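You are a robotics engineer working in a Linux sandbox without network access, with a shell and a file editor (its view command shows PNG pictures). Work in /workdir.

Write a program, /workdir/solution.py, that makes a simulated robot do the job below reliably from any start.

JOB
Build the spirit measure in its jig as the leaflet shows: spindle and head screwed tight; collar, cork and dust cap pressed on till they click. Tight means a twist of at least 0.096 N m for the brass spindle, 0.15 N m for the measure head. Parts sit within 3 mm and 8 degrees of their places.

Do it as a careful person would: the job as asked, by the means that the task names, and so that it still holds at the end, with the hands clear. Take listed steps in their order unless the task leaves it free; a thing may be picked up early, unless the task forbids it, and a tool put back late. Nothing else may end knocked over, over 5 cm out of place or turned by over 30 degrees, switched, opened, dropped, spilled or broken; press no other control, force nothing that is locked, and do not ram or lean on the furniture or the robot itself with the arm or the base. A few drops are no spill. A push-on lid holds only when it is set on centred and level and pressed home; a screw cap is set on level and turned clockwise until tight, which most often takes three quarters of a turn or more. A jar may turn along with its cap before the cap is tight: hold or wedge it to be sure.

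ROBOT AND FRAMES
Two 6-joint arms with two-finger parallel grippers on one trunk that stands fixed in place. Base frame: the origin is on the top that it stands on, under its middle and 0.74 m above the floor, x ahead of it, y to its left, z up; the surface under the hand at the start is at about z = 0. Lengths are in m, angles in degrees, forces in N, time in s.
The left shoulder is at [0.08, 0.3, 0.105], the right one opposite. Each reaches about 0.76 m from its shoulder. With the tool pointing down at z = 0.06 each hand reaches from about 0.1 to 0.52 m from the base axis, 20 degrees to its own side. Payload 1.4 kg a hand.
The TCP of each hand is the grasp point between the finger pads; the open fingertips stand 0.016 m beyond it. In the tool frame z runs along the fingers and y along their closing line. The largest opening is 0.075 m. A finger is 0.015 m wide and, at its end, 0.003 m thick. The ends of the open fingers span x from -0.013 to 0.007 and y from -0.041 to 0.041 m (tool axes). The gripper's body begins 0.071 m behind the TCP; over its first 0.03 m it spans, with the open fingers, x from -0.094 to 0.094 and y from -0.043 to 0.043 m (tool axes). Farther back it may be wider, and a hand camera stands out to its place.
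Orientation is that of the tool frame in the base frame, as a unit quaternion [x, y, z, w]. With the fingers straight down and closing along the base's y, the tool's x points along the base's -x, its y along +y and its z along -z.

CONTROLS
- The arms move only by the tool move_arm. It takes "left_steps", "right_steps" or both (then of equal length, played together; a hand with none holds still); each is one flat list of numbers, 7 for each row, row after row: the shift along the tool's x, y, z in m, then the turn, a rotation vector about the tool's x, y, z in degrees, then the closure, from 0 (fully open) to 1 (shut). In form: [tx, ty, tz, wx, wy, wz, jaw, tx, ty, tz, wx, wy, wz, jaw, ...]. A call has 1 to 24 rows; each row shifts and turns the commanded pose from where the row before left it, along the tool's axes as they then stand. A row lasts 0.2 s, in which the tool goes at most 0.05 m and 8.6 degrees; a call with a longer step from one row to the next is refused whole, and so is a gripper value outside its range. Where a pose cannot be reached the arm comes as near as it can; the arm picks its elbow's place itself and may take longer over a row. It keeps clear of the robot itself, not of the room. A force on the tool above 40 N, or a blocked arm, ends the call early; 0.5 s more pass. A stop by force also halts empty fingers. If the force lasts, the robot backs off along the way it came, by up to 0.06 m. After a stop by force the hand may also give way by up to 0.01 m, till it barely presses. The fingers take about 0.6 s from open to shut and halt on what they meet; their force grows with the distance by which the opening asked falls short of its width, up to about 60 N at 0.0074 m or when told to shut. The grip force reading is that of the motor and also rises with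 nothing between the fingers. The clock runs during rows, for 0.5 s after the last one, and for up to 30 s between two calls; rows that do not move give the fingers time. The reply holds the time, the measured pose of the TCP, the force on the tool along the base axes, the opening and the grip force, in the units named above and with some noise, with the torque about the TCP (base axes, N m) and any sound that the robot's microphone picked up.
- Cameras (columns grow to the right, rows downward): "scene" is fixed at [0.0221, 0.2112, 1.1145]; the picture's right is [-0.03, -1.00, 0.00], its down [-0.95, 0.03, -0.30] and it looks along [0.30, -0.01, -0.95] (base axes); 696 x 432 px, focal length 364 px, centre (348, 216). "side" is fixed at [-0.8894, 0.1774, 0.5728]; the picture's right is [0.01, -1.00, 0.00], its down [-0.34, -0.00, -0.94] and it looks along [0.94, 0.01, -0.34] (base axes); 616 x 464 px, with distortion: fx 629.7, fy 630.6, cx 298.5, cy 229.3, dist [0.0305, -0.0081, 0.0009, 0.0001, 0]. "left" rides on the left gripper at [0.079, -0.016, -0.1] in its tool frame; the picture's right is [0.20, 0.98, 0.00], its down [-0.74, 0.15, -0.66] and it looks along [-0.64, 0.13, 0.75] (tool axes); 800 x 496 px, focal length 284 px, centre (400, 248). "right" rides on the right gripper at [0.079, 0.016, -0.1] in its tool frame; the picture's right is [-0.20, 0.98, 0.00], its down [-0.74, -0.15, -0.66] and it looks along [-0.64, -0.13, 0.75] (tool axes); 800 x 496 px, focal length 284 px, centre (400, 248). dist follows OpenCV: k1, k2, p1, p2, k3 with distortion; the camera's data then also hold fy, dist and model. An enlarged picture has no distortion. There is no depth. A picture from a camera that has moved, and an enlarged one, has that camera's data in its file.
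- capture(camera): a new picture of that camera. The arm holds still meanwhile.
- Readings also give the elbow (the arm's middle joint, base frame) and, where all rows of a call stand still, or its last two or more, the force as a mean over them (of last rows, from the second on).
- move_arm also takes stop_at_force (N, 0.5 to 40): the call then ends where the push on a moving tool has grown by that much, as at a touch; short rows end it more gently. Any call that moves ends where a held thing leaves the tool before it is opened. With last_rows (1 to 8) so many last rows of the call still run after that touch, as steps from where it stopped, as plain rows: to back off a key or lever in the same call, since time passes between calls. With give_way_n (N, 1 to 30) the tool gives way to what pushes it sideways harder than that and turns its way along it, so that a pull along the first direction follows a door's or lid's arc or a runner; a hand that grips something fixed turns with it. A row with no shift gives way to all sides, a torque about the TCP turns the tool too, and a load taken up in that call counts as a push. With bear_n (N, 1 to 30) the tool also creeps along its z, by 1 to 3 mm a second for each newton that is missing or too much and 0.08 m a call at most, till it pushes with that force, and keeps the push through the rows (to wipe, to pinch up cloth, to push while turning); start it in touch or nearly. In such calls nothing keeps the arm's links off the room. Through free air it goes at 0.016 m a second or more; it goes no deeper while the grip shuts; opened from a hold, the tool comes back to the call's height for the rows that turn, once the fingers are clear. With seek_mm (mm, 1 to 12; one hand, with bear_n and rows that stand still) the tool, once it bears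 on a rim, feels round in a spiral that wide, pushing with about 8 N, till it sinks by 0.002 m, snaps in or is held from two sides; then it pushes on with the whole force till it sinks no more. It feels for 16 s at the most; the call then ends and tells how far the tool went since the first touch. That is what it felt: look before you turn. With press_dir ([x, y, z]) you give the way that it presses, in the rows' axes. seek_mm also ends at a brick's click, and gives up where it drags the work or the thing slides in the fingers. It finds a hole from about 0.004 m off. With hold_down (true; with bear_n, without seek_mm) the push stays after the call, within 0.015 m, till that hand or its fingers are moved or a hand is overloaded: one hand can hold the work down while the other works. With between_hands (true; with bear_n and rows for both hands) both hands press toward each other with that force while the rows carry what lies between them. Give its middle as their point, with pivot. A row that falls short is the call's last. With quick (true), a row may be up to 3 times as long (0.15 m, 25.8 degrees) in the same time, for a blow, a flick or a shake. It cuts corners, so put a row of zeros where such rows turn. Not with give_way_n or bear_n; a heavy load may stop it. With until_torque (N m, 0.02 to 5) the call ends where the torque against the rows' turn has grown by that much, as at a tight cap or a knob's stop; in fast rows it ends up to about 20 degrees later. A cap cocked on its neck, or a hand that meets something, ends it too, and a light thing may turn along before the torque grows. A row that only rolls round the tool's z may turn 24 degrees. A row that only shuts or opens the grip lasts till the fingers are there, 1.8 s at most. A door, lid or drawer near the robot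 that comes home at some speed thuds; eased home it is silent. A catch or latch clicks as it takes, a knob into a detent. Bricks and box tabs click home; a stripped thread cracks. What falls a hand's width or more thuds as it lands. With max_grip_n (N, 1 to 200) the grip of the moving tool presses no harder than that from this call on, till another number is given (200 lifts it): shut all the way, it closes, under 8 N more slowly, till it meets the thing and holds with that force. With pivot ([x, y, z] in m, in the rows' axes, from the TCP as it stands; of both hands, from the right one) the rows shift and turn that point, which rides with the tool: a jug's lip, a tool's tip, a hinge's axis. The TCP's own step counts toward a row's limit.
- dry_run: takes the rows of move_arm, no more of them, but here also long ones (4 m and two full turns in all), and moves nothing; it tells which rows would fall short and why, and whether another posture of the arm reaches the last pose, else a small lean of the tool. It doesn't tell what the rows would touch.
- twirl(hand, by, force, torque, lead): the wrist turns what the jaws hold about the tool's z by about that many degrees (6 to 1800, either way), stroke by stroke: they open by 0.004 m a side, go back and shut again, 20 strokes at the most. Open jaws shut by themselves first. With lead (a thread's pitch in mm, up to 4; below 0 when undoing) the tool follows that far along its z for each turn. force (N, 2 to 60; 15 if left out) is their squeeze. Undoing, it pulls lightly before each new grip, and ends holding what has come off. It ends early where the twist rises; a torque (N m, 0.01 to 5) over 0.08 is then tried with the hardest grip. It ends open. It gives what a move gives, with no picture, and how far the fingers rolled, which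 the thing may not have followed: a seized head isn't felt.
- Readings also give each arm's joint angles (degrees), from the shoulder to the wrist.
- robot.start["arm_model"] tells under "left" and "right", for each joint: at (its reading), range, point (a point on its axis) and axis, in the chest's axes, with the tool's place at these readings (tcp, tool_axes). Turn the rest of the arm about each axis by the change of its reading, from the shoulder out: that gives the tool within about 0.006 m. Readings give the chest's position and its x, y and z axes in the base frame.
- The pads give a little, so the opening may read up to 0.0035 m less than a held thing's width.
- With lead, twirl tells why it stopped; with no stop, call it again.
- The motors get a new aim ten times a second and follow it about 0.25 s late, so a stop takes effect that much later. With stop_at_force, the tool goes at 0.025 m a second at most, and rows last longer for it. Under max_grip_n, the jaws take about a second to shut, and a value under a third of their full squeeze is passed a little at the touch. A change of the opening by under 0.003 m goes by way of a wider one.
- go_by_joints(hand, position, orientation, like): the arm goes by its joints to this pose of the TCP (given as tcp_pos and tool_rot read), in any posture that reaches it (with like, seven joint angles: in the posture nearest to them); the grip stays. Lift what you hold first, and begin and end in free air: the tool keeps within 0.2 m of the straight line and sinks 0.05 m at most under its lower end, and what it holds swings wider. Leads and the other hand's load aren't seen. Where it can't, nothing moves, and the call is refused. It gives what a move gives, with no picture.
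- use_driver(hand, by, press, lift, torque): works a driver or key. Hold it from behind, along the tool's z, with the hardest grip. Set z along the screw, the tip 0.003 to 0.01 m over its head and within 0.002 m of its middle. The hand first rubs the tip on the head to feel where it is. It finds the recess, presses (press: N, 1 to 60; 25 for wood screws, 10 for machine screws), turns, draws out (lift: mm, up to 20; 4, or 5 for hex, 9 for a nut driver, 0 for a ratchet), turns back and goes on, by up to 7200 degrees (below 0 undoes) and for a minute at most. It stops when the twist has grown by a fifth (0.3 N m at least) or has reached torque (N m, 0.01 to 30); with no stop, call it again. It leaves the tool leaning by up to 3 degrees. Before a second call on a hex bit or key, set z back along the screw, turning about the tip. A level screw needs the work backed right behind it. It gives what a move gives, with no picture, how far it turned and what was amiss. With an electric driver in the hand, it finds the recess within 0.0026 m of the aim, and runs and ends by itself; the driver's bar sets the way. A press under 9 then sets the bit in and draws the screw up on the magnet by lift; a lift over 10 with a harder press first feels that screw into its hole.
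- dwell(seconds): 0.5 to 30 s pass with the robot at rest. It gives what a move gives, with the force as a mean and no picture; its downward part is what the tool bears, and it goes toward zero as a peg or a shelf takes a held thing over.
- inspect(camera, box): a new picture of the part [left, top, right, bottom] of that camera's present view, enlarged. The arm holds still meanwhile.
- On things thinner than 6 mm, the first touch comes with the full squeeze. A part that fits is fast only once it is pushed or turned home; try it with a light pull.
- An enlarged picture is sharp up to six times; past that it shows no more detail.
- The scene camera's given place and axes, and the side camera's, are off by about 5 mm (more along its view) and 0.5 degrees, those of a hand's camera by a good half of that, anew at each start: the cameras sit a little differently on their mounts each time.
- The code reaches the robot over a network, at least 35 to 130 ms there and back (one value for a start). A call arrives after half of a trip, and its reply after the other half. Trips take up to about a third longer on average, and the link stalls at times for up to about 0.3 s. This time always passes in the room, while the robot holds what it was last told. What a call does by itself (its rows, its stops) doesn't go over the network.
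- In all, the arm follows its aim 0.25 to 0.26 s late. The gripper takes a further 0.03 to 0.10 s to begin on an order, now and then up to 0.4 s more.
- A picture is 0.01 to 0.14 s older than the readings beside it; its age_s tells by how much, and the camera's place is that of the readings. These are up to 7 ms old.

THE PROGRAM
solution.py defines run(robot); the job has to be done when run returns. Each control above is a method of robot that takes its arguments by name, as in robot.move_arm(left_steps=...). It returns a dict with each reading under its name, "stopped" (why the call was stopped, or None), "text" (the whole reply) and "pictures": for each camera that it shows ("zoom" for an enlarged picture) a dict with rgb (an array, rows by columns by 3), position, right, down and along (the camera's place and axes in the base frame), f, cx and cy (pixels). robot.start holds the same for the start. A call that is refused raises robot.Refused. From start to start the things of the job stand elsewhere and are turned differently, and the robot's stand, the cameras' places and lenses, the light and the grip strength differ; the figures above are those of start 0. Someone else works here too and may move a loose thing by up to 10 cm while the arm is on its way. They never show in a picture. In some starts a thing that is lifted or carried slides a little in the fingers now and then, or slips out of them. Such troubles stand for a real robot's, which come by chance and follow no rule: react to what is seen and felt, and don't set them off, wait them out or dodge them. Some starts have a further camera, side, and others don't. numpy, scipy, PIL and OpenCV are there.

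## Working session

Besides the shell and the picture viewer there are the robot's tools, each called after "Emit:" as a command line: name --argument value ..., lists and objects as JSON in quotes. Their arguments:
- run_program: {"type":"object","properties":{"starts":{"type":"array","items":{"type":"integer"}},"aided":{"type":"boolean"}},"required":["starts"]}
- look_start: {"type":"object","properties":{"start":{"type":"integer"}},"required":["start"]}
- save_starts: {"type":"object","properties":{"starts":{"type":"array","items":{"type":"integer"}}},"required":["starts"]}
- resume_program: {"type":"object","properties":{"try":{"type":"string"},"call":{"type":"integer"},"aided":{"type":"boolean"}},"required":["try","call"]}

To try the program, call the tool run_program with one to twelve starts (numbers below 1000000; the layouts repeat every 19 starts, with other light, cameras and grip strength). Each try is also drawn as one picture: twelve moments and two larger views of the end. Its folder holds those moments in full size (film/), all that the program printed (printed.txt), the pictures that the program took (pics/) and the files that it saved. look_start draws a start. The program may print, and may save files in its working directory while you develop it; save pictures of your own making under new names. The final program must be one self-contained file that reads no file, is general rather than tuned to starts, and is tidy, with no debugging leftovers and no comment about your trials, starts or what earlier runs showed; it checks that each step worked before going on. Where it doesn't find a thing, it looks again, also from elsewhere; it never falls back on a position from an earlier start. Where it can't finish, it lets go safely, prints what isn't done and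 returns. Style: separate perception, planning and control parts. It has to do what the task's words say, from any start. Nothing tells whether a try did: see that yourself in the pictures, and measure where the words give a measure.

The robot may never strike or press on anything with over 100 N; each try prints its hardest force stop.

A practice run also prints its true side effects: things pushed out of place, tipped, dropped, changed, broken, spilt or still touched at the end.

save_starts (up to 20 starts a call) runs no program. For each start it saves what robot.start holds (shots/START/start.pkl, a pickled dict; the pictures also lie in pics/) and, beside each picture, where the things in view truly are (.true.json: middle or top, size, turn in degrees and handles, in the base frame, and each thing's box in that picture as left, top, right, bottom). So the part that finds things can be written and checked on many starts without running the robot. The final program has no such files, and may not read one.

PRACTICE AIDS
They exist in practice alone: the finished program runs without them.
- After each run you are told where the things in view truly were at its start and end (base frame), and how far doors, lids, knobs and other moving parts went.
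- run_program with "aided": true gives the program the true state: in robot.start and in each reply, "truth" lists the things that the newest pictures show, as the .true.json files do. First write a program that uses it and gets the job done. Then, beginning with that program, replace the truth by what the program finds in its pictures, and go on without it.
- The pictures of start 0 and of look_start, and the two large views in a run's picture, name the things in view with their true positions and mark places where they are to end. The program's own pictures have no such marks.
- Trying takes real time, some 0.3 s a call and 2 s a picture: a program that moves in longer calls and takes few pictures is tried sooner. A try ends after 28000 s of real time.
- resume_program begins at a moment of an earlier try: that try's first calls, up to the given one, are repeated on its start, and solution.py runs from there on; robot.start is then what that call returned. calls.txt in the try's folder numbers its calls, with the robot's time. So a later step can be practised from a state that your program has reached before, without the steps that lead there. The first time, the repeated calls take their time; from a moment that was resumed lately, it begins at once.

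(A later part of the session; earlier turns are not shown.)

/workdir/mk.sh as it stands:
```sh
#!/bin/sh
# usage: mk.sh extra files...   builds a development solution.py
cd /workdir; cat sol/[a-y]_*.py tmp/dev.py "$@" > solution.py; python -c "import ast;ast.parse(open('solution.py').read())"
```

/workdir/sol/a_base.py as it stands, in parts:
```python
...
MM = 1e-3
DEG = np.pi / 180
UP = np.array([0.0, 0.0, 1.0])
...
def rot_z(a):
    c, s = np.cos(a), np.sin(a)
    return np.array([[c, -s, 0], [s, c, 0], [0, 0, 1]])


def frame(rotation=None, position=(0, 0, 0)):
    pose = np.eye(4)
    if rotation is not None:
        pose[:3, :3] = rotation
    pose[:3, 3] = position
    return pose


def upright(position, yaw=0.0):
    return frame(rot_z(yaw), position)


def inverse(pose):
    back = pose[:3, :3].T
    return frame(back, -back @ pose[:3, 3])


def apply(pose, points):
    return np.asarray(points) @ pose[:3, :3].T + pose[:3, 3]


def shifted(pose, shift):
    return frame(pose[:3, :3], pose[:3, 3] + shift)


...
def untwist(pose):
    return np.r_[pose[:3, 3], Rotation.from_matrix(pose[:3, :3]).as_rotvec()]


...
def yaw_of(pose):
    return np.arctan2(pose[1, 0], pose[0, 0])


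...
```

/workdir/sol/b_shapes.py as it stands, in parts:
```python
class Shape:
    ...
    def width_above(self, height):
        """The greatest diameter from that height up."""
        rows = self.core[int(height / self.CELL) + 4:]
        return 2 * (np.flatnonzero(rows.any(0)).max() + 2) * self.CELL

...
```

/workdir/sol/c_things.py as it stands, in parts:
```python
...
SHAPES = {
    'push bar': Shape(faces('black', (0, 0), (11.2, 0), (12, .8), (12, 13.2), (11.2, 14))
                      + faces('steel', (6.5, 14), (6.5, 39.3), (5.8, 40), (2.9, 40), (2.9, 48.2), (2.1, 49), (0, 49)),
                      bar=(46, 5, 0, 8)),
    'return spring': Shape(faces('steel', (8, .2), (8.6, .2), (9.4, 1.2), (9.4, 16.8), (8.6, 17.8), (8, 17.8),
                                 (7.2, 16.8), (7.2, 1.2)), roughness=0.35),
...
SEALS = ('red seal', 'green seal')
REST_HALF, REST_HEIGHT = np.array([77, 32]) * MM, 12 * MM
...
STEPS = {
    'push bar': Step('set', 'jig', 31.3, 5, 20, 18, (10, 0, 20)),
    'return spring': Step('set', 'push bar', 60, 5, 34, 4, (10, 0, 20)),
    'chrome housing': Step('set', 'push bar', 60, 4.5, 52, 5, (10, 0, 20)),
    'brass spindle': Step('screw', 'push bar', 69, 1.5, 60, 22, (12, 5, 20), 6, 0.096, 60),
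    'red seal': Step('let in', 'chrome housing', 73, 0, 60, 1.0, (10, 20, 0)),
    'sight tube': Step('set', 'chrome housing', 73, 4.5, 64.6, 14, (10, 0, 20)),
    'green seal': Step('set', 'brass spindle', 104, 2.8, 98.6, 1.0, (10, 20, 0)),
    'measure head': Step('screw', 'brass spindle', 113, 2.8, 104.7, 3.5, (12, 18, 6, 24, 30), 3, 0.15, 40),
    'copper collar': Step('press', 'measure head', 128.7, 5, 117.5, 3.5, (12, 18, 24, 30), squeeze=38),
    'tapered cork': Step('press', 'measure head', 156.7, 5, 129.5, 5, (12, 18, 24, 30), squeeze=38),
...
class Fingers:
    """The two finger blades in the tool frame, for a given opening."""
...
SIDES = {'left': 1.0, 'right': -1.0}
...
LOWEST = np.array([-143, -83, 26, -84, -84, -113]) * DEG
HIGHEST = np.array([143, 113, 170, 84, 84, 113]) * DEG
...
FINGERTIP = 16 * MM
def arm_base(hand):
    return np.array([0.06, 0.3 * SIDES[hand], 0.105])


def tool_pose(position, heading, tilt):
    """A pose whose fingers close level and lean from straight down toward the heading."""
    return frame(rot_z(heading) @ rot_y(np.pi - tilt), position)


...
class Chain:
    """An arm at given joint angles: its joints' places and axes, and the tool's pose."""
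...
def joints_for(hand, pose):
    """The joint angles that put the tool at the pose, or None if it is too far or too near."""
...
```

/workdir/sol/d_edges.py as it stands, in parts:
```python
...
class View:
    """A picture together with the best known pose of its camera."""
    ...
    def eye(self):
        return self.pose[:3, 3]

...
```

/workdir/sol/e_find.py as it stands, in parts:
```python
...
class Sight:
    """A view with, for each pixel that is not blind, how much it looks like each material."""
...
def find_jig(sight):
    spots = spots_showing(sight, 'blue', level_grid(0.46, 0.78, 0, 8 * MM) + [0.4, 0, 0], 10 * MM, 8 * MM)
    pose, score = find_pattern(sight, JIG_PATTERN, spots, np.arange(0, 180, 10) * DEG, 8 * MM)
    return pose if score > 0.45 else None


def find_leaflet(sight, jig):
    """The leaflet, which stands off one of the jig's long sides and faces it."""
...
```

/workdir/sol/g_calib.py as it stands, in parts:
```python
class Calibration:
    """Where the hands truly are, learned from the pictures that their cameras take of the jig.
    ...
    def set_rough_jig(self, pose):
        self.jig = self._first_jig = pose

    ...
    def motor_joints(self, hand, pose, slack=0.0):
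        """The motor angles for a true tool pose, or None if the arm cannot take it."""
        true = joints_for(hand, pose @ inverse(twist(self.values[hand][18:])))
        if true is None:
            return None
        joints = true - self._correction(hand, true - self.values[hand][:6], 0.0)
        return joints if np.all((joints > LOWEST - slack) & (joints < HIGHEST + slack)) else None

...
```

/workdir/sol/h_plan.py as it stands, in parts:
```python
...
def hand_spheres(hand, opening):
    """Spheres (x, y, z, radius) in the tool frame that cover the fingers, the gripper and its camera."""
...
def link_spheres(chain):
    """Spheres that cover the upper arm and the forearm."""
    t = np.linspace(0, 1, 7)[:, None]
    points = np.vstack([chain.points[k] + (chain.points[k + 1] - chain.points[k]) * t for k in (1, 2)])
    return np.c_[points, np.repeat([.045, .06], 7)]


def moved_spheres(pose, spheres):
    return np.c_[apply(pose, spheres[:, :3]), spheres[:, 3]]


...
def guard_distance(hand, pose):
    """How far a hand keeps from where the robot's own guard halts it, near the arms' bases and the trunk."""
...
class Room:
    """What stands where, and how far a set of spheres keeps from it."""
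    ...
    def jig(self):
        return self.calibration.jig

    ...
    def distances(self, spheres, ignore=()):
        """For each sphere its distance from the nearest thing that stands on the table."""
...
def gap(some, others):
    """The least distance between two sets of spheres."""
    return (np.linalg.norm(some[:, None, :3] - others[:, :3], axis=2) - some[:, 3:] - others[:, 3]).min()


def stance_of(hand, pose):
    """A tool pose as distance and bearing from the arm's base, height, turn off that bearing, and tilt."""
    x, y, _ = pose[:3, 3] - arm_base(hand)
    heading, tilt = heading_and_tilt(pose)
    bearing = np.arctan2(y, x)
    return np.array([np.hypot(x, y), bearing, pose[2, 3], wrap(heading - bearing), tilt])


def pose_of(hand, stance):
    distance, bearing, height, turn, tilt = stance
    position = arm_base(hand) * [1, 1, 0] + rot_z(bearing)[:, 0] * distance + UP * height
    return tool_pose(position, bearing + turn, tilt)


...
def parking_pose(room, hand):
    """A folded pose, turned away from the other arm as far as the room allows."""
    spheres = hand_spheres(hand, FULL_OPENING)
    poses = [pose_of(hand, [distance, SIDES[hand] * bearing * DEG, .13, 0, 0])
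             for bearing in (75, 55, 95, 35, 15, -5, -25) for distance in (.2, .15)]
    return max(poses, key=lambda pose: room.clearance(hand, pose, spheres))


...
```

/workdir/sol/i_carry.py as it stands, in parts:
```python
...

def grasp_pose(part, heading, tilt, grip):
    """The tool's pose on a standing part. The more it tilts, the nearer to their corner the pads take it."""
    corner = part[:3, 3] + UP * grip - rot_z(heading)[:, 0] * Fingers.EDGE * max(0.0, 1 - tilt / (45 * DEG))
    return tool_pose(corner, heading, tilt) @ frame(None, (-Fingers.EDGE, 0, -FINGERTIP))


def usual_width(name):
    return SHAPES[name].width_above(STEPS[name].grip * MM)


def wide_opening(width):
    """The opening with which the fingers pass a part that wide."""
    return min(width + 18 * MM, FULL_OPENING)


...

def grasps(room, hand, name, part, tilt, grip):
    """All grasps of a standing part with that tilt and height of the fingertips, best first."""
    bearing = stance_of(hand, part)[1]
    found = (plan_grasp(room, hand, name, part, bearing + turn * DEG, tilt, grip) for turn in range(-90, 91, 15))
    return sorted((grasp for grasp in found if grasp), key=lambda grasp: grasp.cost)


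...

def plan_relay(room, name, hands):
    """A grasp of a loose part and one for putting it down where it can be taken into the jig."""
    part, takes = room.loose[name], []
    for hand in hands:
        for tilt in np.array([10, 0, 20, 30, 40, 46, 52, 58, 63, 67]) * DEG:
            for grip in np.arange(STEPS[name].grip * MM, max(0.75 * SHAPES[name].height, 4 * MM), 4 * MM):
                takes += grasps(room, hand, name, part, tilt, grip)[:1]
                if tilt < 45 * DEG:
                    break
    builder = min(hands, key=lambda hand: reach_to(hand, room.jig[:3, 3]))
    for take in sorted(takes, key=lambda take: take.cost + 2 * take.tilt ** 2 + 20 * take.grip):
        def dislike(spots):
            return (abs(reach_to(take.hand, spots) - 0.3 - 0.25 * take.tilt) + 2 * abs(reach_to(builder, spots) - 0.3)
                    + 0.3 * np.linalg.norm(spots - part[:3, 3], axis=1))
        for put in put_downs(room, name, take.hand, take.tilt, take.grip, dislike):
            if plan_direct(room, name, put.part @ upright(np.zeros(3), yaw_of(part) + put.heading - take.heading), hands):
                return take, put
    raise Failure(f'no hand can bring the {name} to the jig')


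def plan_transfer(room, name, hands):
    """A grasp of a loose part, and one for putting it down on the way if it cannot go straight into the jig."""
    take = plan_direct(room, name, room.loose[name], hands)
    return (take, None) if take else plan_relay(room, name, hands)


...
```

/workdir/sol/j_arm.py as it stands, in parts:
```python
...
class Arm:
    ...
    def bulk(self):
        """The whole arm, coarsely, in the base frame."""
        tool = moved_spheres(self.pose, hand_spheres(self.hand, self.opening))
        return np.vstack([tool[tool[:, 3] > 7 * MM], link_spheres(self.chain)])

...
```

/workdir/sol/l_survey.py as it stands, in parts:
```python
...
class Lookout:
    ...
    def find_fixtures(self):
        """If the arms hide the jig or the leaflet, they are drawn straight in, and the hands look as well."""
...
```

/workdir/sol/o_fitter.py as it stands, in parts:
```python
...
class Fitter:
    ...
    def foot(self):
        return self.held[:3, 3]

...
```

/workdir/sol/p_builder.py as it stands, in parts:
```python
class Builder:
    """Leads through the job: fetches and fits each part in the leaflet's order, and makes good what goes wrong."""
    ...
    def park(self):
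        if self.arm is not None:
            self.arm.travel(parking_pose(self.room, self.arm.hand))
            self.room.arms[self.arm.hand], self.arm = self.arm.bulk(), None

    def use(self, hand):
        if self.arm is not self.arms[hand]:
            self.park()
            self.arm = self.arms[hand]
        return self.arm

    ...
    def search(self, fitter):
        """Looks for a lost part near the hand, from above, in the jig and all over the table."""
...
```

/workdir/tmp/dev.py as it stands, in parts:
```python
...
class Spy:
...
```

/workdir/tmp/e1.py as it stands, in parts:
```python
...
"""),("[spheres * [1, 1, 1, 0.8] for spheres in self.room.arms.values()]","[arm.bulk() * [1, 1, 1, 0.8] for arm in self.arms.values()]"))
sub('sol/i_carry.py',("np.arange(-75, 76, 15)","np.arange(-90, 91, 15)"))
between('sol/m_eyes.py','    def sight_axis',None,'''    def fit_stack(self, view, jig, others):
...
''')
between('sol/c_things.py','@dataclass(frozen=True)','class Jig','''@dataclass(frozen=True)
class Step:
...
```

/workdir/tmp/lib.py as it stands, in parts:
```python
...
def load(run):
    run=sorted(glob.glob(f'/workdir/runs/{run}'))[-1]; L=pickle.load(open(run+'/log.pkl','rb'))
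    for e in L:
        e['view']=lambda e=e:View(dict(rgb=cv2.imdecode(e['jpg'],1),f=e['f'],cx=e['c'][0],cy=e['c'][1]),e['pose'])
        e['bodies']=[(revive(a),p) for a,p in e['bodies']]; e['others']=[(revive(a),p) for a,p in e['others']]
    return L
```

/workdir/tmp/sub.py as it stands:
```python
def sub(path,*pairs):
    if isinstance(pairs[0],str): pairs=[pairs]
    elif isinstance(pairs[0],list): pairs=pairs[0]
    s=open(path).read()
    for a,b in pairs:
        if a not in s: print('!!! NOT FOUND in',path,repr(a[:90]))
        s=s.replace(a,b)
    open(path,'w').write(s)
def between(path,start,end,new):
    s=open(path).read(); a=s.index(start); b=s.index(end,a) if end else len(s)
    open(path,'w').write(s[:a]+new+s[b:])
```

```bash
cd /workdir; for s in 38 43 48 39 52; do echo "== $s"; grep -m1 -B9 -A4 'FAILURE' runs/021_start$s/notes.txt | grep -v checkpoint | cut -c1-170; done
```

```text
== 38
  629 lower h 64.54 off [ 0.34 -0.87] lean 2.59 w 38.80 [-3.2, 0.3, 2.2] [0.01, -0.03, -0.02] [-0.    1.43 -0.11  0.04  0.06 -0.12]
[130]   632 stack 0.66 [ 0.14 -0.91 -0.29 -0.06  0.16 -0.18]
[131]   632 seat sight tube 0.68 [-0.44 -0.72 63.27] [-0.6  -0.03]
  632    true sight tube [0.065, 0.099] yaw -100.00 tilt 0 [0.399, 0.165]
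  632 ===== green seal
  632 grasp left 46.00 -3.65 relay
[132]   638 seen: green 0.17/30!! 
[133]   638 locate green seal 0.15 [ -8.11 -10.2    0.71] z -0.46
  638 FAILURE green seal the green seal is not where it was seen
  638    true green seal [0.012, 0.017] yaw -158.00 tilt 0 [0.669, 0.259]
[134]   641 seen: green 0.16/-10 
[135]   651 seen: green 0.63/10, head 0.57/0, collar 0.65/4, cork 0.63/4, cap 0.68/0 
== 43
  216 lower h 32.77 off [ 0.02 -0.66] lean 0.37 w 18.10 [-1.1, -1.0, -1.5] [-0.02, 0.0, 0.02] [ 0.13  0.12 -0.36  0.37  0.12  0.14]
[47]   220 stack 0.59 [ 0.27  0.64  0.1  -0.06 -0.04  0.09]
[48]   220 seat return spring 0.70 [-0.09 -0.   34.11] [-0.07  0.03]
  220    true return spring [0.034, 0.052] yaw -61.00 tilt 0 [0.265, -0.25]
  220 ===== chrome housing
  220 grasp right 20.00 16.85 
[49]   224 seen: housing 0.33/74!! 
[50]   224 locate chrome housing 0.01 [0.37 0.5  0.01] z -0.30
  224 FAILURE chrome housing the chrome housing is not where it was seen
  224    true chrome housing [0.0, 0.021] yaw -2.00 tilt 0 [0.407, -0.12]
[51]   226 seen: housing 0.31/-9 
  226 grasp right 20.00 12.27 
== 48
[145]   792 seen: head 0.57/4, collar 0.61/3, cork 0.68/4, cap 0.70/3 
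[146]   792 locate measure head 0.65 [-0.4  -0.11  0.52] z 0.28
[147]   792 locate measure head 0.60 [-0.34 -0.08  0.4 ] z 0.68
  792 reach [  3.95   2.01 -75.12]
[148]   797 locate measure head 0.57 [-0.71 -0.4   1.  ] z 1.68
  797 reach [-1.05  0.35  0.53]
  799 shut measure head 42.90 16.60
[149]   802 held measure head 0.65 [ 3.81 -0.04 19.2 ] [ 0.31 -0.04 -0.47] [-12.36  -0.53]
  805   call 518 move_arm stopped in row 8 (right hand): the held thing left the tool; the commanded pose  ['heard: thud']
  806 FAILURE measure head the right hand lost its part
  806    true measure head [0.0, 0.062] yaw -156.00 tilt 0 [0.206, -0.158]
[150]   807 seen: head 0.51/-1, collar 0.73/2, cork 0.23/472!!, cap 0.56/1 
  807 grasp right 12.00 74.12 
== 39
  939 grasp right 18.00 -3.53 
[155]   946 seen: collar 0.70/0 
[156]   946 locate copper collar 0.89 [ 0.17 -0.1  -0.28] z -1.76
[157]   946 locate copper collar 0.91 [-0.03 -0.02  0.04] z -1.72
  946 reach [  0.54   0.71 -67.28]
[158]   950 locate copper collar 0.01 [ 0.05 -0.01  0.03] z -1.69
  950 reach [-0.59  1.28 -1.4 ]
  955 shut copper collar 0.00 43.50
  955 FAILURE copper collar the fingers missed the copper collar
  955    true copper collar [0.0, 0.012] yaw -70.00 tilt 0 [0.461, -0.368]
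[159]   958 seen: collar 0.70/-11 
  958 grasp right 18.00 -8.50 
== 52
  610 reach [ -3.78  -2.31 -56.27]
[125]   614 locate green seal 0.58 [-1.01 -1.42 -0.87] z 11.65
  614 reach [-2.31 -0.94 -4.62]
[126]   616 locate green seal 0.62 [1.41 2.33 2.24] z 13.89
  616 reach [2.91 3.29 4.75]
[127]   617 locate green seal 0.61 [-1.05 -2.36 -1.57] z 12.32
  617 reach [-1.03 -1.88 -3.86]
  619 reach [ 0.22 -0.95 -3.31]
  624 shut green seal 0.00 20.00
  624 FAILURE green seal the fingers missed the green seal
  624    true green seal [0.012, 0.017] yaw -136.00 tilt 0 [0.653, 0.315]
[128]   628 seen:  
[129]   636 seen: green 0.35/-14, head 0.53/0, collar 0.71/0, cork 0.65/3, cap 0.77/0 
```

```bash
cd /workdir; cat >> tmp/lib.py <<'E'
def room_of(run,n=None):
    ck=pickle.load(open('/workdir/runs/%s/ck.pkl'%run,'rb')); n=n or max(ck); st=pickle.loads(ck[n])
    room=Room(Calibration()); room.calibration.__dict__.update(st['cal']); room.__dict__.update(st['room']); return room,st
def why(room,hand,pose,spheres,ignore=()):
    joints=room.calibration.motor_joints(hand,pose)
    if joints is None:
        j=room.calibration.motor_joints(hand,pose,9)
        return 'far' if j is None else 'J%d'%np.argmax(np.maximum(LOWEST-j,j-HIGHEST))
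    chain=Chain(hand,joints); links,tool=link_spheres(chain),moved_spheres(pose,spheres); bulk=tool[tool[:,3]>7*MM]
    f=dict(o=room.distances(np.vstack([tool,links[8:]]),ignore).min(),t=2*(bulk[:,2]-bulk[:,3]).min(),g=guard_distance(hand,chain.tool)-6*MM,s=gap(bulk,np.vstack([links[:5],np.r_[arm_base(hand)*[1,1,.4],.05]])),a=min(gap(np.vstack([bulk,links]),o)-.02 for n,o in room.arms.items() if n!=hand))
    k=min(f,key=f.get); return '%s%.0f'%(k,f[k]*1000)
def table(room,name,hand,tilts,grip=None,up=0):
    part=room.loose[name]; grip=grip or STEPS[name].grip
    for tilt in tilts:
        out=[why(room,hand,shifted(grasp_pose(part,stance_of(hand,part)[1]+turn*DEG,tilt*DEG,grip*MM),UP*up),hand_spheres(hand,wide_opening(SHAPES[name].width_above(grip*MM))),(name,)) for turn in range(-90,91,15)]
        print(hand,'%3d'%tilt,' '.join('%5s'%o for o in out),len(grasps(room,hand,name,part,tilt*DEG,grip*MM)))
E
grep checkpoint runs/021_start43/notes.txt | grep cork; grep checkpoint runs/021_start53/notes.txt | grep tube; cat > tmp/t1.py <<'E'
exec(open('/workdir/tmp/lib.py').read())
import re
for run,name in (('021_start43','tapered cork'),('021_start53','sight tube')):
    n=int(re.search('checkpoint %s call (\d+)'%name,open('runs/%s/notes.txt'%run).read()).group(1))
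    room,st=room_of(run,n); print(run,st['more'],{k:v[:3,3].round(3).tolist() for k,v in room.loose.items()}, room.leaflet[:3,3], room.jig[:3,3],yaw_of(room.jig)/DEG)
    for hand in SIDES:
        table(room,name,hand,[-20,-10,0,10,20,30,40,46])
E
python tmp/t1.py
```

```text
  808 checkpoint tapered cork call 527
  701 checkpoint sight tube call 458
021_start43 (['right', 'left'], 'right', array([-0.02, -0.  ,  0.  ])) {'tapered cork': [0.095, -0.204, -0.0], 'dust cap': [0.321, -0.598, -0.0]} [ 0.54 -0.26  0.  ] [ 0.26 -0.25  0.  ] 89.75157104849332
left -20   far   far   far   far   far   far   far   far   far   far   far   far    J2 0
left -10    J3   far   far   far   far   far   far   far   far   far   far   far    J3 0
left   0    J3   far   far   far   far   far   far   far   far   far   far   far    J3 0
left  10    J3  g-54  g-58  g-52  g-40  g-41  g-53  g-58  g-57  g-51  g-43  g-36    J3 0
left  20    J3  g-48  g-46  g-38  g-27  g-34  g-44  g-53  g-58  g-52  g-45  g-37    J3 0
left  30   far  g-38  g-32  g-23  g-24  g-33  g-42  g-51  g-59  g-54  g-48  g-40    J3 0
left  40   far  g-25  g-17  g-14  g-23  g-31  g-40  g-49  g-58  g-56  g-50  g-42   far 0
left  46   far  g-17   g-8  g-14  g-22  g-30  g-39  g-47  g-56  g-57  g-52  g-44   far 0
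right -20  g-30  g-21  g-12   g-5    o2   s-7  s-18  s-23  g-28  g-37  g-46  g-52  g-49 0
right -10  g-31  g-22  g-14   g-5    g2  s-14  s-27  s-33  g-28  g-37  g-46  g-51  g-47 0
right   0  g-34  g-25  g-16   g-7   g-5  g-27  g-43  g-45  g-37  g-38  g-46  g-50  g-44 0
right  10  g-37  g-28  s-21  s-20  s-13  g-33  g-60  g-60  g-41  g-40  g-47  g-47  g-40 0
right  20  g-41  g-32  s-27  s-32  s-28  g-29  g-56  g-58  g-34  g-43  g-48  g-44  g-36 0
right  30    J5  g-37  g-29  s-38  s-38  s-29  g-47  s-48  g-38  g-46  g-48  g-41    J5 0
right  40    J5    J5  g-34  s-36  s-36  s-37    J1  g-43  g-44  g-50  g-46    J5    J5 0
right  46    J5    J5    J5    J5  s-38  s-44    J1  g-55  g-47    J5    J5    J5    J5 0
021_start53 (['left', 'right'], 'left', array([ 0.01, -0.  ,  0.  ])) {'sight tube': [0.435, 0.121, -0.0], 'green seal': [0.144, -0.031, 0.012], 'measure head': [0.788, -0.155, -0.0], 'copper collar': [0.677, -0.019, 0.0], 'tapered cork': [0.352, 0.1, -0.001], 'dust cap': [0.661, 0.112, -0.0]} [0.56 0.3  0.  ] [0.46 0.02 0.  ] 0.9895882564381077
left -20  o-14  o-18    J3    J3   far   far   far   far   far    J3    J3    o7    o7 1
left -10  o-11  o-13  o-10  o-12    J3    J3    J3    J3    J3   o29   o28   o22   o24 2
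left   0    o0  o-13   o-4   o-7  o-13   o-3    o9   o21   o28   o29   o31   o35   o26 4
left  10    o1    o0   o16   o15    o1   o-1   o16   o24   o29   o28   o29   o34   o26 9
left  20   o11   o17   o29   o32   o18   o11   o21   o28   o29   o28   o24   o25   o24 13
left  30    o4    o5   o13   o27   o38   o29   o29   o30   o29   o29   o20   o16   o16 13
left  40  o-14  o-14   o-6    o9   o31   o34   o31   o30   o29   o30   o18    o8    o5 9
left  46  o-24  o-24  o-16   o-0   o22   o32   o32   o30   o26   o30   o18    o3   o-3 8
right -20   far   far   far   far   far   far   far   far   far   far   far   far   far 0
right -10   far   far   far   far   far   far   far   far   far   far   far   far   far 0
right   0   far   far   far   far   far   far   far   far   far   far   far   far   far 0
right  10   far   far   far   far   far   far   far   far   far   far   far   far   far 0
right  20   far   far   far   far   far   far   far   far   far   far   far   far   far 0
right  30   far   far   far  a-30  a-16    a3   o16   o16   o17   o-1   far   far   far 3
right  40   far   far  a-76  a-58  a-29   a-1    o9    o5    o4   o-1  o-12   far   far 3
right  46   far   far  a-85  a-59  a-25    a3    o4   o-2   o-4   o-2  o-20   far   far 1/workdir/tmp/t1.py:4: SyntaxWarning: invalid escape sequence '\d'
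  n=int(re.search('checkpoint %s call (\d+)'%name,open('runs/%s/notes.txt'%run).read()).group(1))
```

```bash
cd /workdir; cat > tmp/t1.py <<'E'
import json,glob,pickle,numpy as np
LAY=pickle.load(open('/workdir/tmp/layouts.pkl','rb'))
for n in (5,24,15,34,0,19):
    T={}
    for f in glob.glob(f'shots/{n}/pics/*.true.json'):
        d=json.load(open(f)); d=d if isinstance(d,list) else d.get('things',d)
        for t in d: T[t['name']]=t
    print(n,[(k.split()[-1],T[k]['centre'][:2]) for k in ('tapered cork','sight tube','leaflet','push bar') if k in T])
E
python tmp/t1.py
```

```text
5 [('cork', [0.104, -0.2]), ('tube', [0.224, -0.361]), ('leaflet', [0.558, -0.25]), ('bar', [0.339, -0.031])]
24 [('cork', [0.104, -0.2]), ('tube', [0.224, -0.361]), ('leaflet', [0.558, -0.25]), ('bar', [0.339, -0.031])]
15 [('cork', [0.342, 0.095]), ('tube', [0.428, 0.115]), ('leaflet', [0.542, 0.308]), ('bar', [0.443, -0.086])]
34 [('cork', [0.342, 0.095]), ('tube', [0.428, 0.115]), ('leaflet', [0.542, 0.308]), ('bar', [0.443, -0.086])]
0 [('cork', [0.519, 0.07]), ('tube', [0.458, 0.133]), ('leaflet', [0.684, 0.025]), ('bar', [0.258, 0.138])]
19 [('cork', [0.519, 0.07]), ('tube', [0.458, 0.133]), ('leaflet', [0.684, 0.025]), ('bar', [0.258, 0.138])]
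```

```bash
cd /workdir; cat > tmp/t1.py <<'E'
exec(open('/workdir/tmp/lib.py').read())
LAY=pickle.load(open('/workdir/tmp/layouts.pkl','rb')); F={}
for n in range(38):
    if n%19 in F: continue
    try: st=pickle.load(open(f'shots/{n}/start.pkl','rb'))
    except Exception: continue
    v=View(st['pictures']['scene']); s=Sight(v,np.zeros(v.rgb.shape[:2]))
    j=find_jig(s); l=None if j is None else find_leaflet(s,j)
    if l is not None and np.linalg.norm(l[:2,3]-LAY[n%19]['leaflet']['centre'][:2])<.05: F[n%19]=(j,l)
print(sorted(F)); pickle.dump(F,open('tmp/fixtures.pkl','wb'))
for k in sorted(F):
    j,l=F[k]; P=np.array([t['centre'] for n,t in LAY[k].items() if n in STEPS])
    d=np.array([np.linalg.norm((P-arm_base(h))[:,:2],axis=1) for h in SIDES]).min(0)
    Q=apply(inverse(j),P); sg=np.sign(apply(inverse(j),l[:3,3])[1]); Q[:,:2]*=sg
    pd=np.linalg.norm(P[:,None,:2]-P[:,:2],axis=2)+np.eye(len(P))
    print(k,j[:2,3],'%4.0f'%(yaw_of(j)/DEG),'reach',d.min().round(2),d.max().round(2),'trunk',np.hypot(P[:,0],P[:,1]).min().round(2),'x',Q[:,0].min().round(2),Q[:,0].max().round(2),'y',Q[:,1].min().round(2),Q[:,1].max().round(2),'gap',pd.min().round(3))
E
python tmp/t1.py; grep -h ' locate ' runs/02[01]_*/notes.txt | awk '{for(i=4;i<=7;i++) if ($i ~ /^0\.[0-9][0-9]$/) {print $4,$5,$i; break}}' | awk '$3<0.4' | sort | uniq -c | sort -k4 | head -30
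```

```text
      1 chrome housing 0.01
      1 copper collar 0.01
      1 return spring 0.01
      1 green seal 0.15
      1 return spring 0.22Traceback (most recent call last):
  File "/workdir/tmp/t1.py", line 9, in <module>
    if l is not None and np.linalg.norm(l[:2,3]-LAY[n%19]['leaflet']['centre'][:2])<.05: F[n%19]=(j,l)
                                                ~~~~~~~~~^^^^^^^^^^^
KeyError: 'leaflet'
```

```bash
cd /workdir; sed -i "s/if l is not None and np.linalg.norm(l\[:2,3\]-LAY\[n%19\]\['leaflet'\]\['centre'\]\[:2\])<.05/if l is not None and abs(np.linalg.norm((l-j)[:2,3])-.3)<.07/" tmp/t1.py; python tmp/t1.py
```

```text
[0, 1, 2, 3, 4, 5, 6, 7, 8, 9, 10, 11, 12, 13, 14, 15, 16, 17, 18]
0 [0.39 0.17]   46 reach 0.17 0.66 trunk 0.15 x -0.45 0.26 y -0.19 0.16 gap 0.074
1 [ 0.37 -0.21]  135 reach 0.18 0.49 trunk 0.11 x -0.32 0.19 y -0.18 0.14 gap 0.048
2 [ 0.39 -0.17]  136 reach 0.19 0.58 trunk 0.12 x -0.31 0.31 y -0.19 0.22 gap 0.071
3 [ 0.32 -0.16]   90 reach 0.13 0.46 trunk 0.26 x -0.4 0.37 y -0.15 0.18 gap 0.073
4 [ 0.32 -0.05]   90 reach 0.19 0.46 trunk 0.21 x -0.37 0.3 y -0.11 0.12 gap 0.049
5 [ 0.26 -0.22]   89 reach 0.11 0.39 trunk 0.2 x -0.37 0.37 y -0.15 0.14 gap 0.069
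6 [ 0.41 -0.18]  135 reach 0.17 0.51 trunk 0.14 x -0.5 0.21 y -0.16 0.13 gap 0.06
7 [ 0.4  -0.16]  135 reach 0.19 0.58 trunk 0.16 x -0.32 0.34 y -0.26 0.13 gap 0.073
8 [ 0.31 -0.14]   91 reach 0.16 0.46 trunk 0.22 x -0.37 0.32 y -0.12 0.13 gap 0.064
9 [ 0.28 -0.06]  136 reach 0.14 0.44 trunk 0.14 x -0.27 0.26 y -0.19 0.15 gap 0.074
10 [ 0.32 -0.16]   91 reach 0.17 0.43 trunk 0.21 x -0.38 0.25 y -0.18 0.14 gap 0.061
11 [0.4  0.16]   44 reach 0.2 0.58 trunk 0.15 x -0.39 0.25 y -0.17 0.13 gap 0.062
12 [ 0.41 -0.17]  135 reach 0.23 0.49 trunk 0.12 x -0.38 0.16 y -0.15 0.14 gap 0.049
13 [ 0.32 -0.14]   91 reach 0.13 0.43 trunk 0.14 x -0.43 0.26 y -0.18 0.1 gap 0.074
14 [0.4  0.16]   45 reach 0.13 0.68 trunk 0.2 x -0.41 0.23 y -0.21 0.06 gap 0.075
15 [0.44 0.02]    1 reach 0.16 0.73 trunk 0.14 x -0.41 0.34 y -0.18 0.13 gap 0.051
16 [0.31 0.26]   90 reach 0.19 0.45 trunk 0.22 x -0.37 0.36 y -0.15 0.15 gap 0.06
17 [0.39 0.17]   46 reach 0.19 0.65 trunk 0.17 x -0.4 0.25 y -0.19 0.23 gap 0.075
18 [0.33 0.1 ]   44 reach 0.25 0.5 trunk 0.22 x -0.42 0.18 y -0.2 0.15 gap 0.059
```

```bash
cd /workdir; cat > tmp/edit.py <<'E'
exec(open('/workdir/tmp/sub.py').read())
between('sol/i_carry.py',"def grasp_pose(","def usual_width",'''def grasp_pose(part, heading, tilt, grip):
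    """The tool's pose on a standing part, with the pads' lowest corner at the grip's height over its foot.

    The more the tool tilts, the nearer to that corner the pads take the part.
    """
    edge = Fingers.EDGE if tilt >= 0 else Fingers.EDGE - Fingers.WIDTH[0]
    corner = part[:3, 3] + UP * grip - rot_z(heading)[:, 0] * edge * max(0.0, 1 - abs(tilt) / (45 * DEG))
    return tool_pose(corner, heading, tilt) @ frame(None, (-edge, 0, -FINGERTIP))


''')
sub('sol/c_things.py',[("(10, 0, 20))","(10, 0, 20, 28, 35))"),("(10, 20, 0))","(10, 20, 0, 28, 35))"),("(12, 5, 20)","(12, 5, 20, 27)"),("(12, 18, 24, 30)","(12, 18, 24, 30, 36)"),("(12, 18, 6, 24, 30)","(12, 18, 6, 24, 30, 36)")])
between('sol/i_carry.py',"def plan_relay(","    builder = min(",'''def relay_grasps(room, name, hands, thorough):
    """Grasps of a loose part at any tilt. A thorough search also tries all heights and more headings."""
    found, low = [], STEPS[name].grip * MM
    for hand in hands:
        for tilt in np.array([10, 0, 20, 30, 40, 46, 52, 58, 63, 67, -10, -20] + [-30, -40] * thorough) * DEG:
            grips = np.arange(low, max(0.75 * SHAPES[name].height, 4 * MM), 4 * MM)
            for grip in grips if thorough or tilt > 45 * DEG else grips[:1]:
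                found += grasps(room, hand, name, room.loose[name], tilt, grip, 5 if thorough else 15)[:1]
    return found


def plan_relay(room, name, hands):
    """A grasp of a loose part and one for putting it down where it can be taken into the jig."""
    part = room.loose[name]
    takes = relay_grasps(room, name, hands, False) or relay_grasps(room, name, hands, True)
''')
sub('sol/i_carry.py',[("def grasps(room, hand, name, part, tilt, grip):","def grasps(room, hand, name, part, tilt, grip, step=15):"),("for turn in range(-90, 91, 15))","for turn in range(-90, 91, step))")])
E
python tmp/edit.py; cat > tmp/stress.py <<'E'
exec(open('/workdir/tmp/lib.py').read())
LAY=pickle.load(open('/workdir/tmp/layouts.pkl','rb')); F=pickle.load(open('/workdir/tmp/fixtures.pkl','rb'))
def make(seed,permute=True):
    rng=np.random.default_rng(seed); k=seed%19; L=LAY[k]; j,l=F[k]
    room=Room(Calibration()); off=np.r_[rng.normal(0,.008,2),0]
    room.calibration.set_rough_jig(shifted(j,off)); room.leaflet=shifted(l,off)
    for h in SIDES: room.calibration.values[h][:6]=rng.normal(0,[1.5,.7,.7,1.7,1.7,2])*DEG
    t=L['seal rest']; room.rest=upright(np.array(t['centre'])*[1,1,0]+off,t['yaw']*DEG)
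    names=[n for n in STEPS if n not in SEALS and n!='push bar']; order=rng.permutation(names) if permute else names
    where=dict(zip(names,order))
    for n in STEPS:
        t=L[where.get(n,n)]; room.loose[n]=upright(np.array(t['centre'])*[1,1,0]+off+np.r_[rng.normal(0,.003,2),REST_HEIGHT*(n in SEALS)],t['yaw']*DEG)
    for h in SIDES:
        room.arms[h]=np.array([[9,9,9,0.]])
    for h in SIDES:
        p=parking_pose(room,h); tool=moved_spheres(p,hand_spheres(h,.075))
        room.arms[h]=np.vstack([tool[tool[:,3]>7*MM],link_spheres(Chain(h,room.calibration.motor_joints(h,p,9)))])
    return room
if __name__=='__main__' and len(sys.argv)>2:
  for seed in range(int(sys.argv[1]),int(sys.argv[2])):
    room=make(seed,len(sys.argv)<4); t0=time.time(); words=[]
    for name in STEPS:
        try:
            take,put=plan_transfer(room,name,list(SIDES))
            if put and (take.tilt<0 or take.tilt>50*DEG): words.append('%s r%.0f'%(name.split()[1],take.tilt/DEG))
            if not put and take.tilt>25*DEG: words.append('%s d%.0f'%(name.split()[1],take.tilt/DEG))
        except Failure: words.append('FAIL %s %s'%(name,room.loose[name][:2,3].round(3)))
        del room.loose[name]; room.built[name]=upright(UP*STEPS[name].seat*MM)
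    if words: print(seed,seed%19,'%.0fs'%(time.time()-t0),words,flush=True)
E
(python tmp/stress.py 0 57 x > tmp/s1.txt &  python tmp/stress.py 100 157 > tmp/s2.txt; wait); cat tmp/s1.txt; echo; cat tmp/s2.txt
```

```text
0 0 9s ['spring d35', 'seal d35']
1 1 10s ['housing d35']
2 2 9s ['spring d28', 'tube d35']
3 3 10s ['spindle d27', 'seal d28']
4 4 11s ['cap d36']
5 5 17s ['FAIL tapered cork [ 0.1  -0.21]']
6 6 11s ['housing d28']
7 7 10s ['cap d30']
8 8 9s ['seal d35']
10 10 9s ['spring d28']
11 11 8s ['housing d28']
13 13 9s ['housing d28']
14 14 9s ['spindle r58', 'seal d35']
15 15 11s ['spindle d27', 'head r63', 'cork d30', 'cap d36']
17 17 8s ['spring d28', 'cork d36']
19 0 8s ['spring d35', 'seal d35']
20 1 9s ['housing d35']
21 2 8s ['spring d28', 'housing d35', 'tube d35']
22 3 11s ['spindle r-10', 'seal d28']
23 4 9s ['cap d36']
24 5 11s ['spring d28', 'cork r-10']
26 7 8s ['cap d30']
27 8 8s ['seal d28', 'seal d28']
29 10 9s ['spring d28', 'housing d28', 'seal d28']
30 11 8s ['housing d35']
33 14 9s ['spindle r52', 'seal d35']
34 15 10s ['housing d28', 'spindle d27', 'tube d28', 'head r67', 'cork d30']
36 17 8s ['spring d28', 'cork d36']
38 0 9s ['spring d35', 'housing r52', 'seal d28']
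39 1 9s ['housing d35']
40 2 8s ['spring d28', 'tube d28']
41 3 11s ['spindle r-10', 'seal d35']
42 4 10s ['cap d36']
43 5 12s ['spring d28', 'cork r-10']
44 6 12s ['housing d28']
45 7 10s ['cap d30']
46 8 10s ['housing d28', 'seal d28', 'seal d28']
47 9 12s ['seal d28']
48 10 10s ['spring d28', 'housing d28', 'seal d28']
49 11 9s ['housing d35']
51 13 10s ['housing d28', 'cap d36']
52 14 13s ['spindle r52', 'seal d35', 'collar r-10']
53 15 14s ['housing d28', 'spindle d27', 'tube d28', 'FAIL measure head [ 0.79 -0.17]', 'cork d30']
55 17 10s ['spring d28', 'cork d36']

100 5 16s ['housing r-20']
103 8 10s ['seal d28']
105 10 9s ['seal d28', 'collar d36']
106 11 8s ['spring d35']
108 13 9s ['cap d36']
109 14 8s ['seal d28', 'seal d35', 'cap r52']
110 15 13s ['spring d35', 'spindle r52', 'FAIL sight tube [ 0.79 -0.16]', 'collar d30', 'cork d30', 'cap d30']
112 17 9s ['tube d28', 'collar d36']
114 0 8s ['seal d35', 'cap d36']
116 2 7s ['housing d35', 'tube d28', 'head d30']
117 3 12s ['seal d35', 'head r-10']
118 4 10s ['cap d36']
119 5 10s ['spindle d27', 'cork r-10', 'cap d36']
121 7 9s ['spindle d27']
122 8 9s ['spring d28', 'seal d35']
124 10 8s ['seal d28', 'head d30']
125 11 7s ['spring d28']
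127 13 8s ['spindle d27']
128 14 9s ['spring r52', 'seal d28', 'seal d35']
129 15 11s ['spindle d27', 'FAIL sight tube [ 0.78 -0.18]', 'cork r52', 'cap d30']
131 17 8s ['collar d36', 'cork d30']
133 0 7s ['housing d35', 'seal d35']
135 2 7s ['spring d28', 'spindle d27', 'collar d30']
136 3 9s ['seal d28']
137 4 9s ['collar d30']
140 7 10s ['spring d28']
141 8 9s ['tube d35', 'head d30']
143 10 9s ['spindle d27', 'seal d28']
144 11 8s ['spindle d27']
146 13 9s ['cap d36']
147 14 9s ['seal d35']
148 15 13s ['FAIL brass spindle [ 0.78 -0.16]', 'tube d28', 'cork r52', 'cap d30']
150 17 9s ['collar d30', 'cork d30']
152 0 9s ['spindle r52', 'seal d35', 'head d36']
154 2 9s ['housing d28', 'cork d30']
155 3 10s ['spindle d27', 'seal d28']
```

```bash
cd /workdir; grep -h -A8 '===== tapered' runs/*_start{5,24}/notes.txt 2>/dev/null | cut -c1-140 | head -20; cat > tmp/t1.py <<'E'
import sys; sys.argv=sys.argv[:1]
exec(open('/workdir/tmp/stress.py').read())
room=make(5,False); print(room.loose['tapered cork'][:3,3], room.calibration.values['right'][:6]/DEG)
for g in (5,20):
    table(room,'tapered cork','right',[-50,-40,-30,-20,-10,0,10],g)
table(room,'tapered cork','left',[20,30,40,46,52,58],20)
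room=make(53,False); print(room.loose['measure head'][:3,3])
for g in (46,54): table(room,'measure head','right',[63,67,71,75],g)
E
python tmp/t1.py
```

```text
[ 0.1  -0.21  0.  ] [ 1.12  1.14  0.19 -2.1  -1.63  3.2 ]
right -50  t-41  t-41  t-41  t-41  t-41  t-41  t-41  t-41  t-41  o-49  o-56  g-49  g-43 0
right -40  g-34  g-22  o-14  o-14  g-12  g-18  g-25  g-33  g-41  g-48  g-51  g-47  g-40 0
right -30  g-35  g-24  g-13  o-10  g-14  g-20  g-28  g-36  g-44  g-50  g-50  g-45  g-38 0
right -20  g-36  g-25  g-14  o-10  g-15  g-22  g-30  g-38  g-46  g-52  g-49  g-43  g-36 0
right -10  g-40  g-28  g-15  g-10  g-17  g-24  g-32  g-40  g-48  g-52  g-48  g-42  g-35 0
right   0  g-42  g-35  g-22  s-12  g-18  g-36  g-40  s-44  g-50  g-52  g-48  g-41  g-34 0
right  10  g-42  g-40  g-30  s-26  s-19  g-41  g-57  g-53  g-52  g-53  g-48  g-41  g-34 0
right -50  g-31  g-19  o-16  o-16  o-12  g-14  g-20  g-27  g-34  o-46  o-52  g-43  g-39 0
right -40  g-33  g-21  g-10   o-8  g-10  g-17  g-23  g-30  g-37  g-42  g-44  g-41  g-36 0
right -30  g-34  g-23  g-12   g-7  g-13  g-19  g-26  g-33  g-39  g-44  g-43  g-40  g-35 0
right -20  g-36  g-24  g-14   g-9  g-15  g-21  g-28  g-36  g-42  g-45  g-44  g-39  g-33 0
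right -10  g-41  g-29  g-15  g-10  g-16  g-23  s-31  g-38  g-45  g-47  g-44  g-39  g-34 0
right   0  g-43  g-36  g-22  g-11  g-18  g-25  s-41  s-47  g-48  g-49  g-45  g-40  g-34 0
right  10  g-42  g-41  g-31  s-22  g-19  g-34  s-43  s-47  g-49  g-49  g-46  g-40  g-33 0
left  20   far    J2  g-43  g-35  a-26  g-33  g-42  g-47  g-46  g-39  g-34    J2   far 0
left  30   far  g-34  g-28  g-19  g-24  g-31  g-36  g-39  g-39  g-38  g-36  g-39   far 0
left  40   far  g-20  g-12  g-15  g-22  g-29  g-35  g-39  g-40  g-39  g-38  g-36   far 0
left  46   far  g-12   g-7  g-14  g-22  g-29  g-35  g-39  g-40  g-40  g-39  g-35   far 0
left  52   far   g-3   g-5  g-13  g-20  g-28  g-34  g-39  g-41  g-42  g-41  g-37   far 0
left  58   far  o-16  o-16  o-12  g-19  g-26  g-34  g-40  g-42  g-43  g-43  g-39   far 0
[ 0.79 -0.17  0.  ]
right  63   far   far   far   far   far   far   far   far   far   far   far   far   far 0
right  67   far   far   far   far   far   far    J2   far   far   far   far   far   far 0
right  71   far   far   far   far   far  t-10  t-10  t-10   far   far   far   far   far 0
right  75   far   far   far   far   far  t-28  t-28  t-28   far   far   far   far   far 0
right  63   far   far   far   far   far   far   far   far   far   far   far   far   far 0
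right  67   far   far   far   far   far   far   far   far   far   far   far   far   far 0
right  71   far   far   far   far   far    t6    t6    t6   far   far   far   far   far 3
right  75   far   far   far   far   far  t-12  t-12  t-12   far   far   far   far   far 0
```

```bash
cd /workdir; grep -l 'dry_run' tmp/*.py | head; ls -t tmp/*.py | head -60 | tr '\n' ' '; for f in $(grep -l 'dry_run' tmp/*.py | head -3); do echo "--- $f"; cat $f | head -50; done; ls runs | tr '\n' ' '
```

```text
tmp/run_dry.py
tmp/t1.py tmp/stress.py tmp/edit.py tmp/lib.py tmp/dev.py tmp/fake2.py tmp/t2.py tmp/mem.py tmp/run_e.py tmp/inject2.py tmp/inject.py tmp/run_d.py tmp/det5.py tmp/det4.py tmp/det2.py tmp/det3.py tmp/det1.py tmp/cols.py tmp/mkset.py tmp/crops.py tmp/dataset.py tmp/run_c.py tmp/run_b.py tmp/scr2.py tmp/dry_fit3.py tmp/dry_fit2.py tmp/dry_fit.py tmp/dry_an.py tmp/run_dry.py tmp/dbg.py tmp/sub.py tmp/fit_test2.py tmp/fit_test.py tmp/dev2.py tmp/e1.py tmp/z.py tmp/leaf_test.py tmp/table_test.py tmp/coil.py tmp/fitdims.py tmp/p2.py tmp/p1.py tmp/plan_test.py tmp/t3.py tmp/jigdims.py tmp/t4.py tmp/fake.py tmp/run_a.py tmp/col1.py tmp/fing3.py tmp/leaf.py tmp/dims2.py tmp/dims.py tmp/lay2.py tmp/fing2.py tmp/fing.py tmp/exp4.py tmp/j1.py tmp/exp3.py tmp/kp.py --- tmp/run_dry.py
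def run(robot):
    import pickle, time
    out = []
    rng = np.random.default_rng(0)
    room = Room(Calibration()); arms = {h: Arm(robot, h, room) for h in SIDES}; look = Lookout(robot, room, arms)
    look.find_fixtures([look.scene_sight()])
    for a in arms.values(): look.park(a)
    def rows_to(pose, goals):
        rows = []
        for g in goals:
            m = untwist(inverse(pose) @ g); rows += [*m[:3], *np.degrees(m[3:]), 0.0]; pose = g
        return [float(v) for v in rows]
    def ok(hand, st):
        q = joints_for(hand, pose_of(hand, st))
        return q is not None and np.all(q > LOWEST) and np.all(q < HIGHEST)
    n = 0
    while n < 900:
        hand = ['left', 'right'][n % 2]; s = SIDES[hand]; arm = arms[hand]
        kind = n // 2 % 3
        centre = [np.array([0, 0, 0.]), arm_base('right' if hand == 'left' else 'left') * [1, 1, 0], arm_base(hand) * [1, 1, 0]][kind]
        a = rng.uniform(-120, 120) * DEG
        d = rot_z(a)[:, 0]
        z = rng.choice([0.018, 0.025, 0.04, 0.08, 0.12]); tilt = rng.choice([0, 10, 10, 20, 20, 30, 45]) * DEG
        far, near = centre + d * 0.26 + UP * z, centre + d * 0.03 + UP * z
        turn = rng.uniform(-90, 90) * DEG
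        sts = []
        for t in np.linspace(0, 1, 20):
            st = stance_of(hand, frame(None, far + (near - far) * t)); st[3] = turn; st[4] = tilt
            if not ok(hand, st): break
            sts.append(st)
        if len(sts) < 8: continue
        st0 = stance_of(hand, arm._commanded_pose)
        mid = [st0 + (sts[0] - st0) * t for t in (.25, .5, .75)]
        for m in mid: m[0] = max(m[0], 0.25)
        goals = [pose_of(hand, st) for st in mid + sts]
        try: r = robot.dry_run(**{hand + '_steps': rows_to(arm._commanded_pose, goals)})
        except robot.Refused as e: continue
        out.append((hand, kind, goals, r['text'], {h: b.joints for h, b in arms.items()})); n += 1
    pickle.dump(out, open('dry.pkl', 'wb'))
002_start17 004_start4 005_start23 005_start4 005_start42 006_start4 007_start10 007_start8 008_start4 009_start0 009_start1 009_start14 009_start15 009_start5 009_start7 010_start13 010_start16 010_start9 011_start10 011_start13 011_start5 012_start10 012_start13 012_start4 012_start9 013_start1 013_start10 013_start11 013_start13 013_start2 013_start4 013_start7 013_start9 014_start0 014_start1 014_start12 014_start13 014_start15 014_start3 014_start7 014_start9 015_start0 016_start0 017_start1 018_start19 018_start20 018_start21 018_start22 018_start24 018_start25 018_start26 018_start27 018_start28 018_start29 018_start31 018_start32 019_start16 019_start30 020_start38 020_start39 020_start40 020_start41 020_start43 020_start44 020_start45 020_start46 020_start48 020_start49 020_start50 021_start38 021_start39 021_start41 021_start43 021_start44 021_start46 021_start48 021_start51 021_start52 021_start53 
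```

```bash
cd /workdir; cat tmp/dry_fit3.py; f=$(ls runs/*/dry.pkl); python - <<E
import pickle
D=pickle.load(open('$f','rb'))
seen=set()
for d in D:
    if 'clear' in d[3] or 'itself' in d[3]:
        k=d[1]
        if k not in seen: seen.add(k); print(k,d[3][:700]); print()
E
grep -h -A12 '===== tapered' runs/018_start24/notes.txt runs/011_start5/notes.txt | cut -c1-140 | head -30
```

```text
import sys; sys.path.insert(0,'tmp')
from lib import *
B,FREE=pickle.load(open('tmp/dryB.pkl','rb'))
M=np.diag([1,-1,1,1.])
def canon(hand,p): return p if hand=='left' else M@p@M
S=[(canon(b[0],b[3]),canon(b[0],b[4]),b[1]) for b in B if 'body' in b[2]]
mid=np.array([a@twist(untwist(inverse(a)@b)/2) for a,b,k in S]); kind=np.array([k for a,b,k in S])
F=np.array([canon(h,g) for h,g in FREE])[::2]
def spheres(x):
    a=x[8:20].reshape(3,4); return np.vstack([a,a*[1,-1,1,1],x[20:24]])
def parts(x,P):
    sp=spheres(x); pts=np.einsum('nij,kj->nki',P[:,:3,:3],sp[:,:3])+P[:,None,:3,3]
    X,Y,Z=np.moveaxis(pts,-1,0); Ya=abs(Y)-0.3
    plate=outside(abs(X-.06)-x[0],abs(Ya)-x[1],Z-x[2]); base=outside(np.hypot(X-.06,Ya)-x[3],Z-x[4])
    trunk=outside(np.hypot(X,Y)-x[5],Z-x[6]); mast=mast_distance(pts.reshape(-1,3)).reshape(X.shape)+.025-x[7]
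    return np.stack([plate,base,trunk,mast],-1)-sp[:,3:4]
def dist(x,P): return parts(x,P).min((1,2))
x0=np.r_[.04,.105,.04,.05,.13,.04,.07,.02,  0,.04,0,.02, -.02,.04,-.04,.035, -.05,.03,-.07,.045, .08,-.016,-.1,.025]
w=np.full(len(x0),.03); w[0]=.002
def res(x): return np.r_[dist(x,mid)/.004,np.minimum(dist(x,F),0)/.004,(x-x0)/w]
best=None
rng=np.random.default_rng(0)
for t in range(6):
    r=least_squares(res,x0+rng.normal(0,.006,len(x0))*(t>0),loss='soft_l1',max_nfev=60)
    print(r.cost)
    if best is None or r.cost<best.cost: best=r
x=best.x; np.set_printoptions(precision=0); print(x[:8]*1000); print(x[8:].reshape(-1,4)*1000)
d=dist(x,mid)
for k in range(3): print(k,np.percentile(d[kind==k],[0,5,25,50,75,95,100])*1000)
p=parts(x,mid).reshape(len(mid),-1).argmin(1); print(np.bincount(p,minlength=28).reshape(-1,4))
print(np.percentile(dist(x,F),[0,.5,1,2,5])*1000)
for name,q in (('15',[-105,-28,147,52,-16,-60]),('15 stop',[-105,-28,142,59,-16,-60]),('9',[-82,42,66,52,-8,-30])):
    print(name,parts(x,Chain('left',np.radians(q)).tool[None])[0].min(0)*1000)
for p,dd,k in zip(mid,d,kind):
    if dd>.012: print(k,dd*1000,p[:3,3]*1000,joints_for('left',p)/DEG)
0 left hand would fall short: row 18, 19, 20, 21, 22, 23 (row 18: the arm would meet the robot's body; short by 0.012 m and 3.0 degrees; no clear posture reaches the last pose from here)

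1 left hand would fall short: row 4, 5, 6, 7, 8, 9, 10, 11, 12, 13, 14, 15, 16 (row 4: the arm would meet the robot's body; short by 0.088 m and 23.0 degrees; no clear posture reaches the last pose from here)

2 left hand would fall short: row 15, 16, 17, 18, 19, 20, 21, 22 (row 15: the arm would meet the robot's body; short by 0.011 m and 0.0 degrees; no clear posture reaches the last pose from here)
grep: runs/011_start5/notes.txt: No such file or directory
```

```bash
cd /workdir; cat > tmp/run_dry2.py <<'E'
def run(robot):
    import pickle
    out = []; robot = Spy(robot)
    rng = np.random.default_rng(1)
    b = Builder(robot); b.lookout.find_fixtures()
    for hand in SIDES: b.use(hand)
    b.park(); arms = b.arms
    def rows_to(pose, goals, closure):
        rows = []
        for g in goals:
            m = untwist(inverse(pose) @ g); rows += [*m[:3], *np.degrees(m[3:]), closure]; pose = g
        return [float(v) for v in rows]
    def ok(hand, pose):
        q = joints_for(hand, pose)
        return q is not None and np.all(q > LOWEST) and np.all(q < HIGHEST)
    n = 0; hand = 'right'; arm = arms[hand]
    while n < 700:
        d = rot_z(rng.uniform(20, 100) * DEG)[:, 0] if n % 3 else rot_z(66 * DEG)[:, 0]
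        tilt = rng.choice([-30, -20, -10, 0, 10]) * DEG; turn = rng.uniform(-75, 10) * DEG if n % 4 else rng.uniform(-90, 90) * DEG
        grip = rng.choice([.004, .02]); closure = float(rng.choice([0, .45, .75]))
        heading = np.arctan2(d[1], d[0]) + turn
        goals = [grasp_pose(upright(arm_base(hand) * [1, 1, 0] + d * r), heading, tilt, grip) for r in np.r_[.2, .18, .165, np.arange(.153, .095, -.0035)]]
        goals = goals[:next((k for k, g in enumerate(goals) if not ok(hand, g)), 99)]
        if len(goals) < 8: continue
        st0 = stance_of(hand, arm._commanded_pose); st1 = stance_of(hand, goals[0])
        mid = [st0 + (st1 - st0) * t for t in (.25, .5, .75)]
        for m in mid: m[0] = max(m[0], 0.25)
        goals = [pose_of(hand, st) for st in mid] + goals
        try: r = robot._r.dry_run(right_steps=rows_to(arm._commanded_pose, goals, closure))
        except robot.Refused as e: print(e); n += 50; continue
        out.append((goals, closure, r['text'], tilt, turn, grip)); n += 1
    pickle.dump(out, open('dry.pkl', 'wb'))
E
./mk.sh tmp/run_dry2.py
```

```text
(no output)
```

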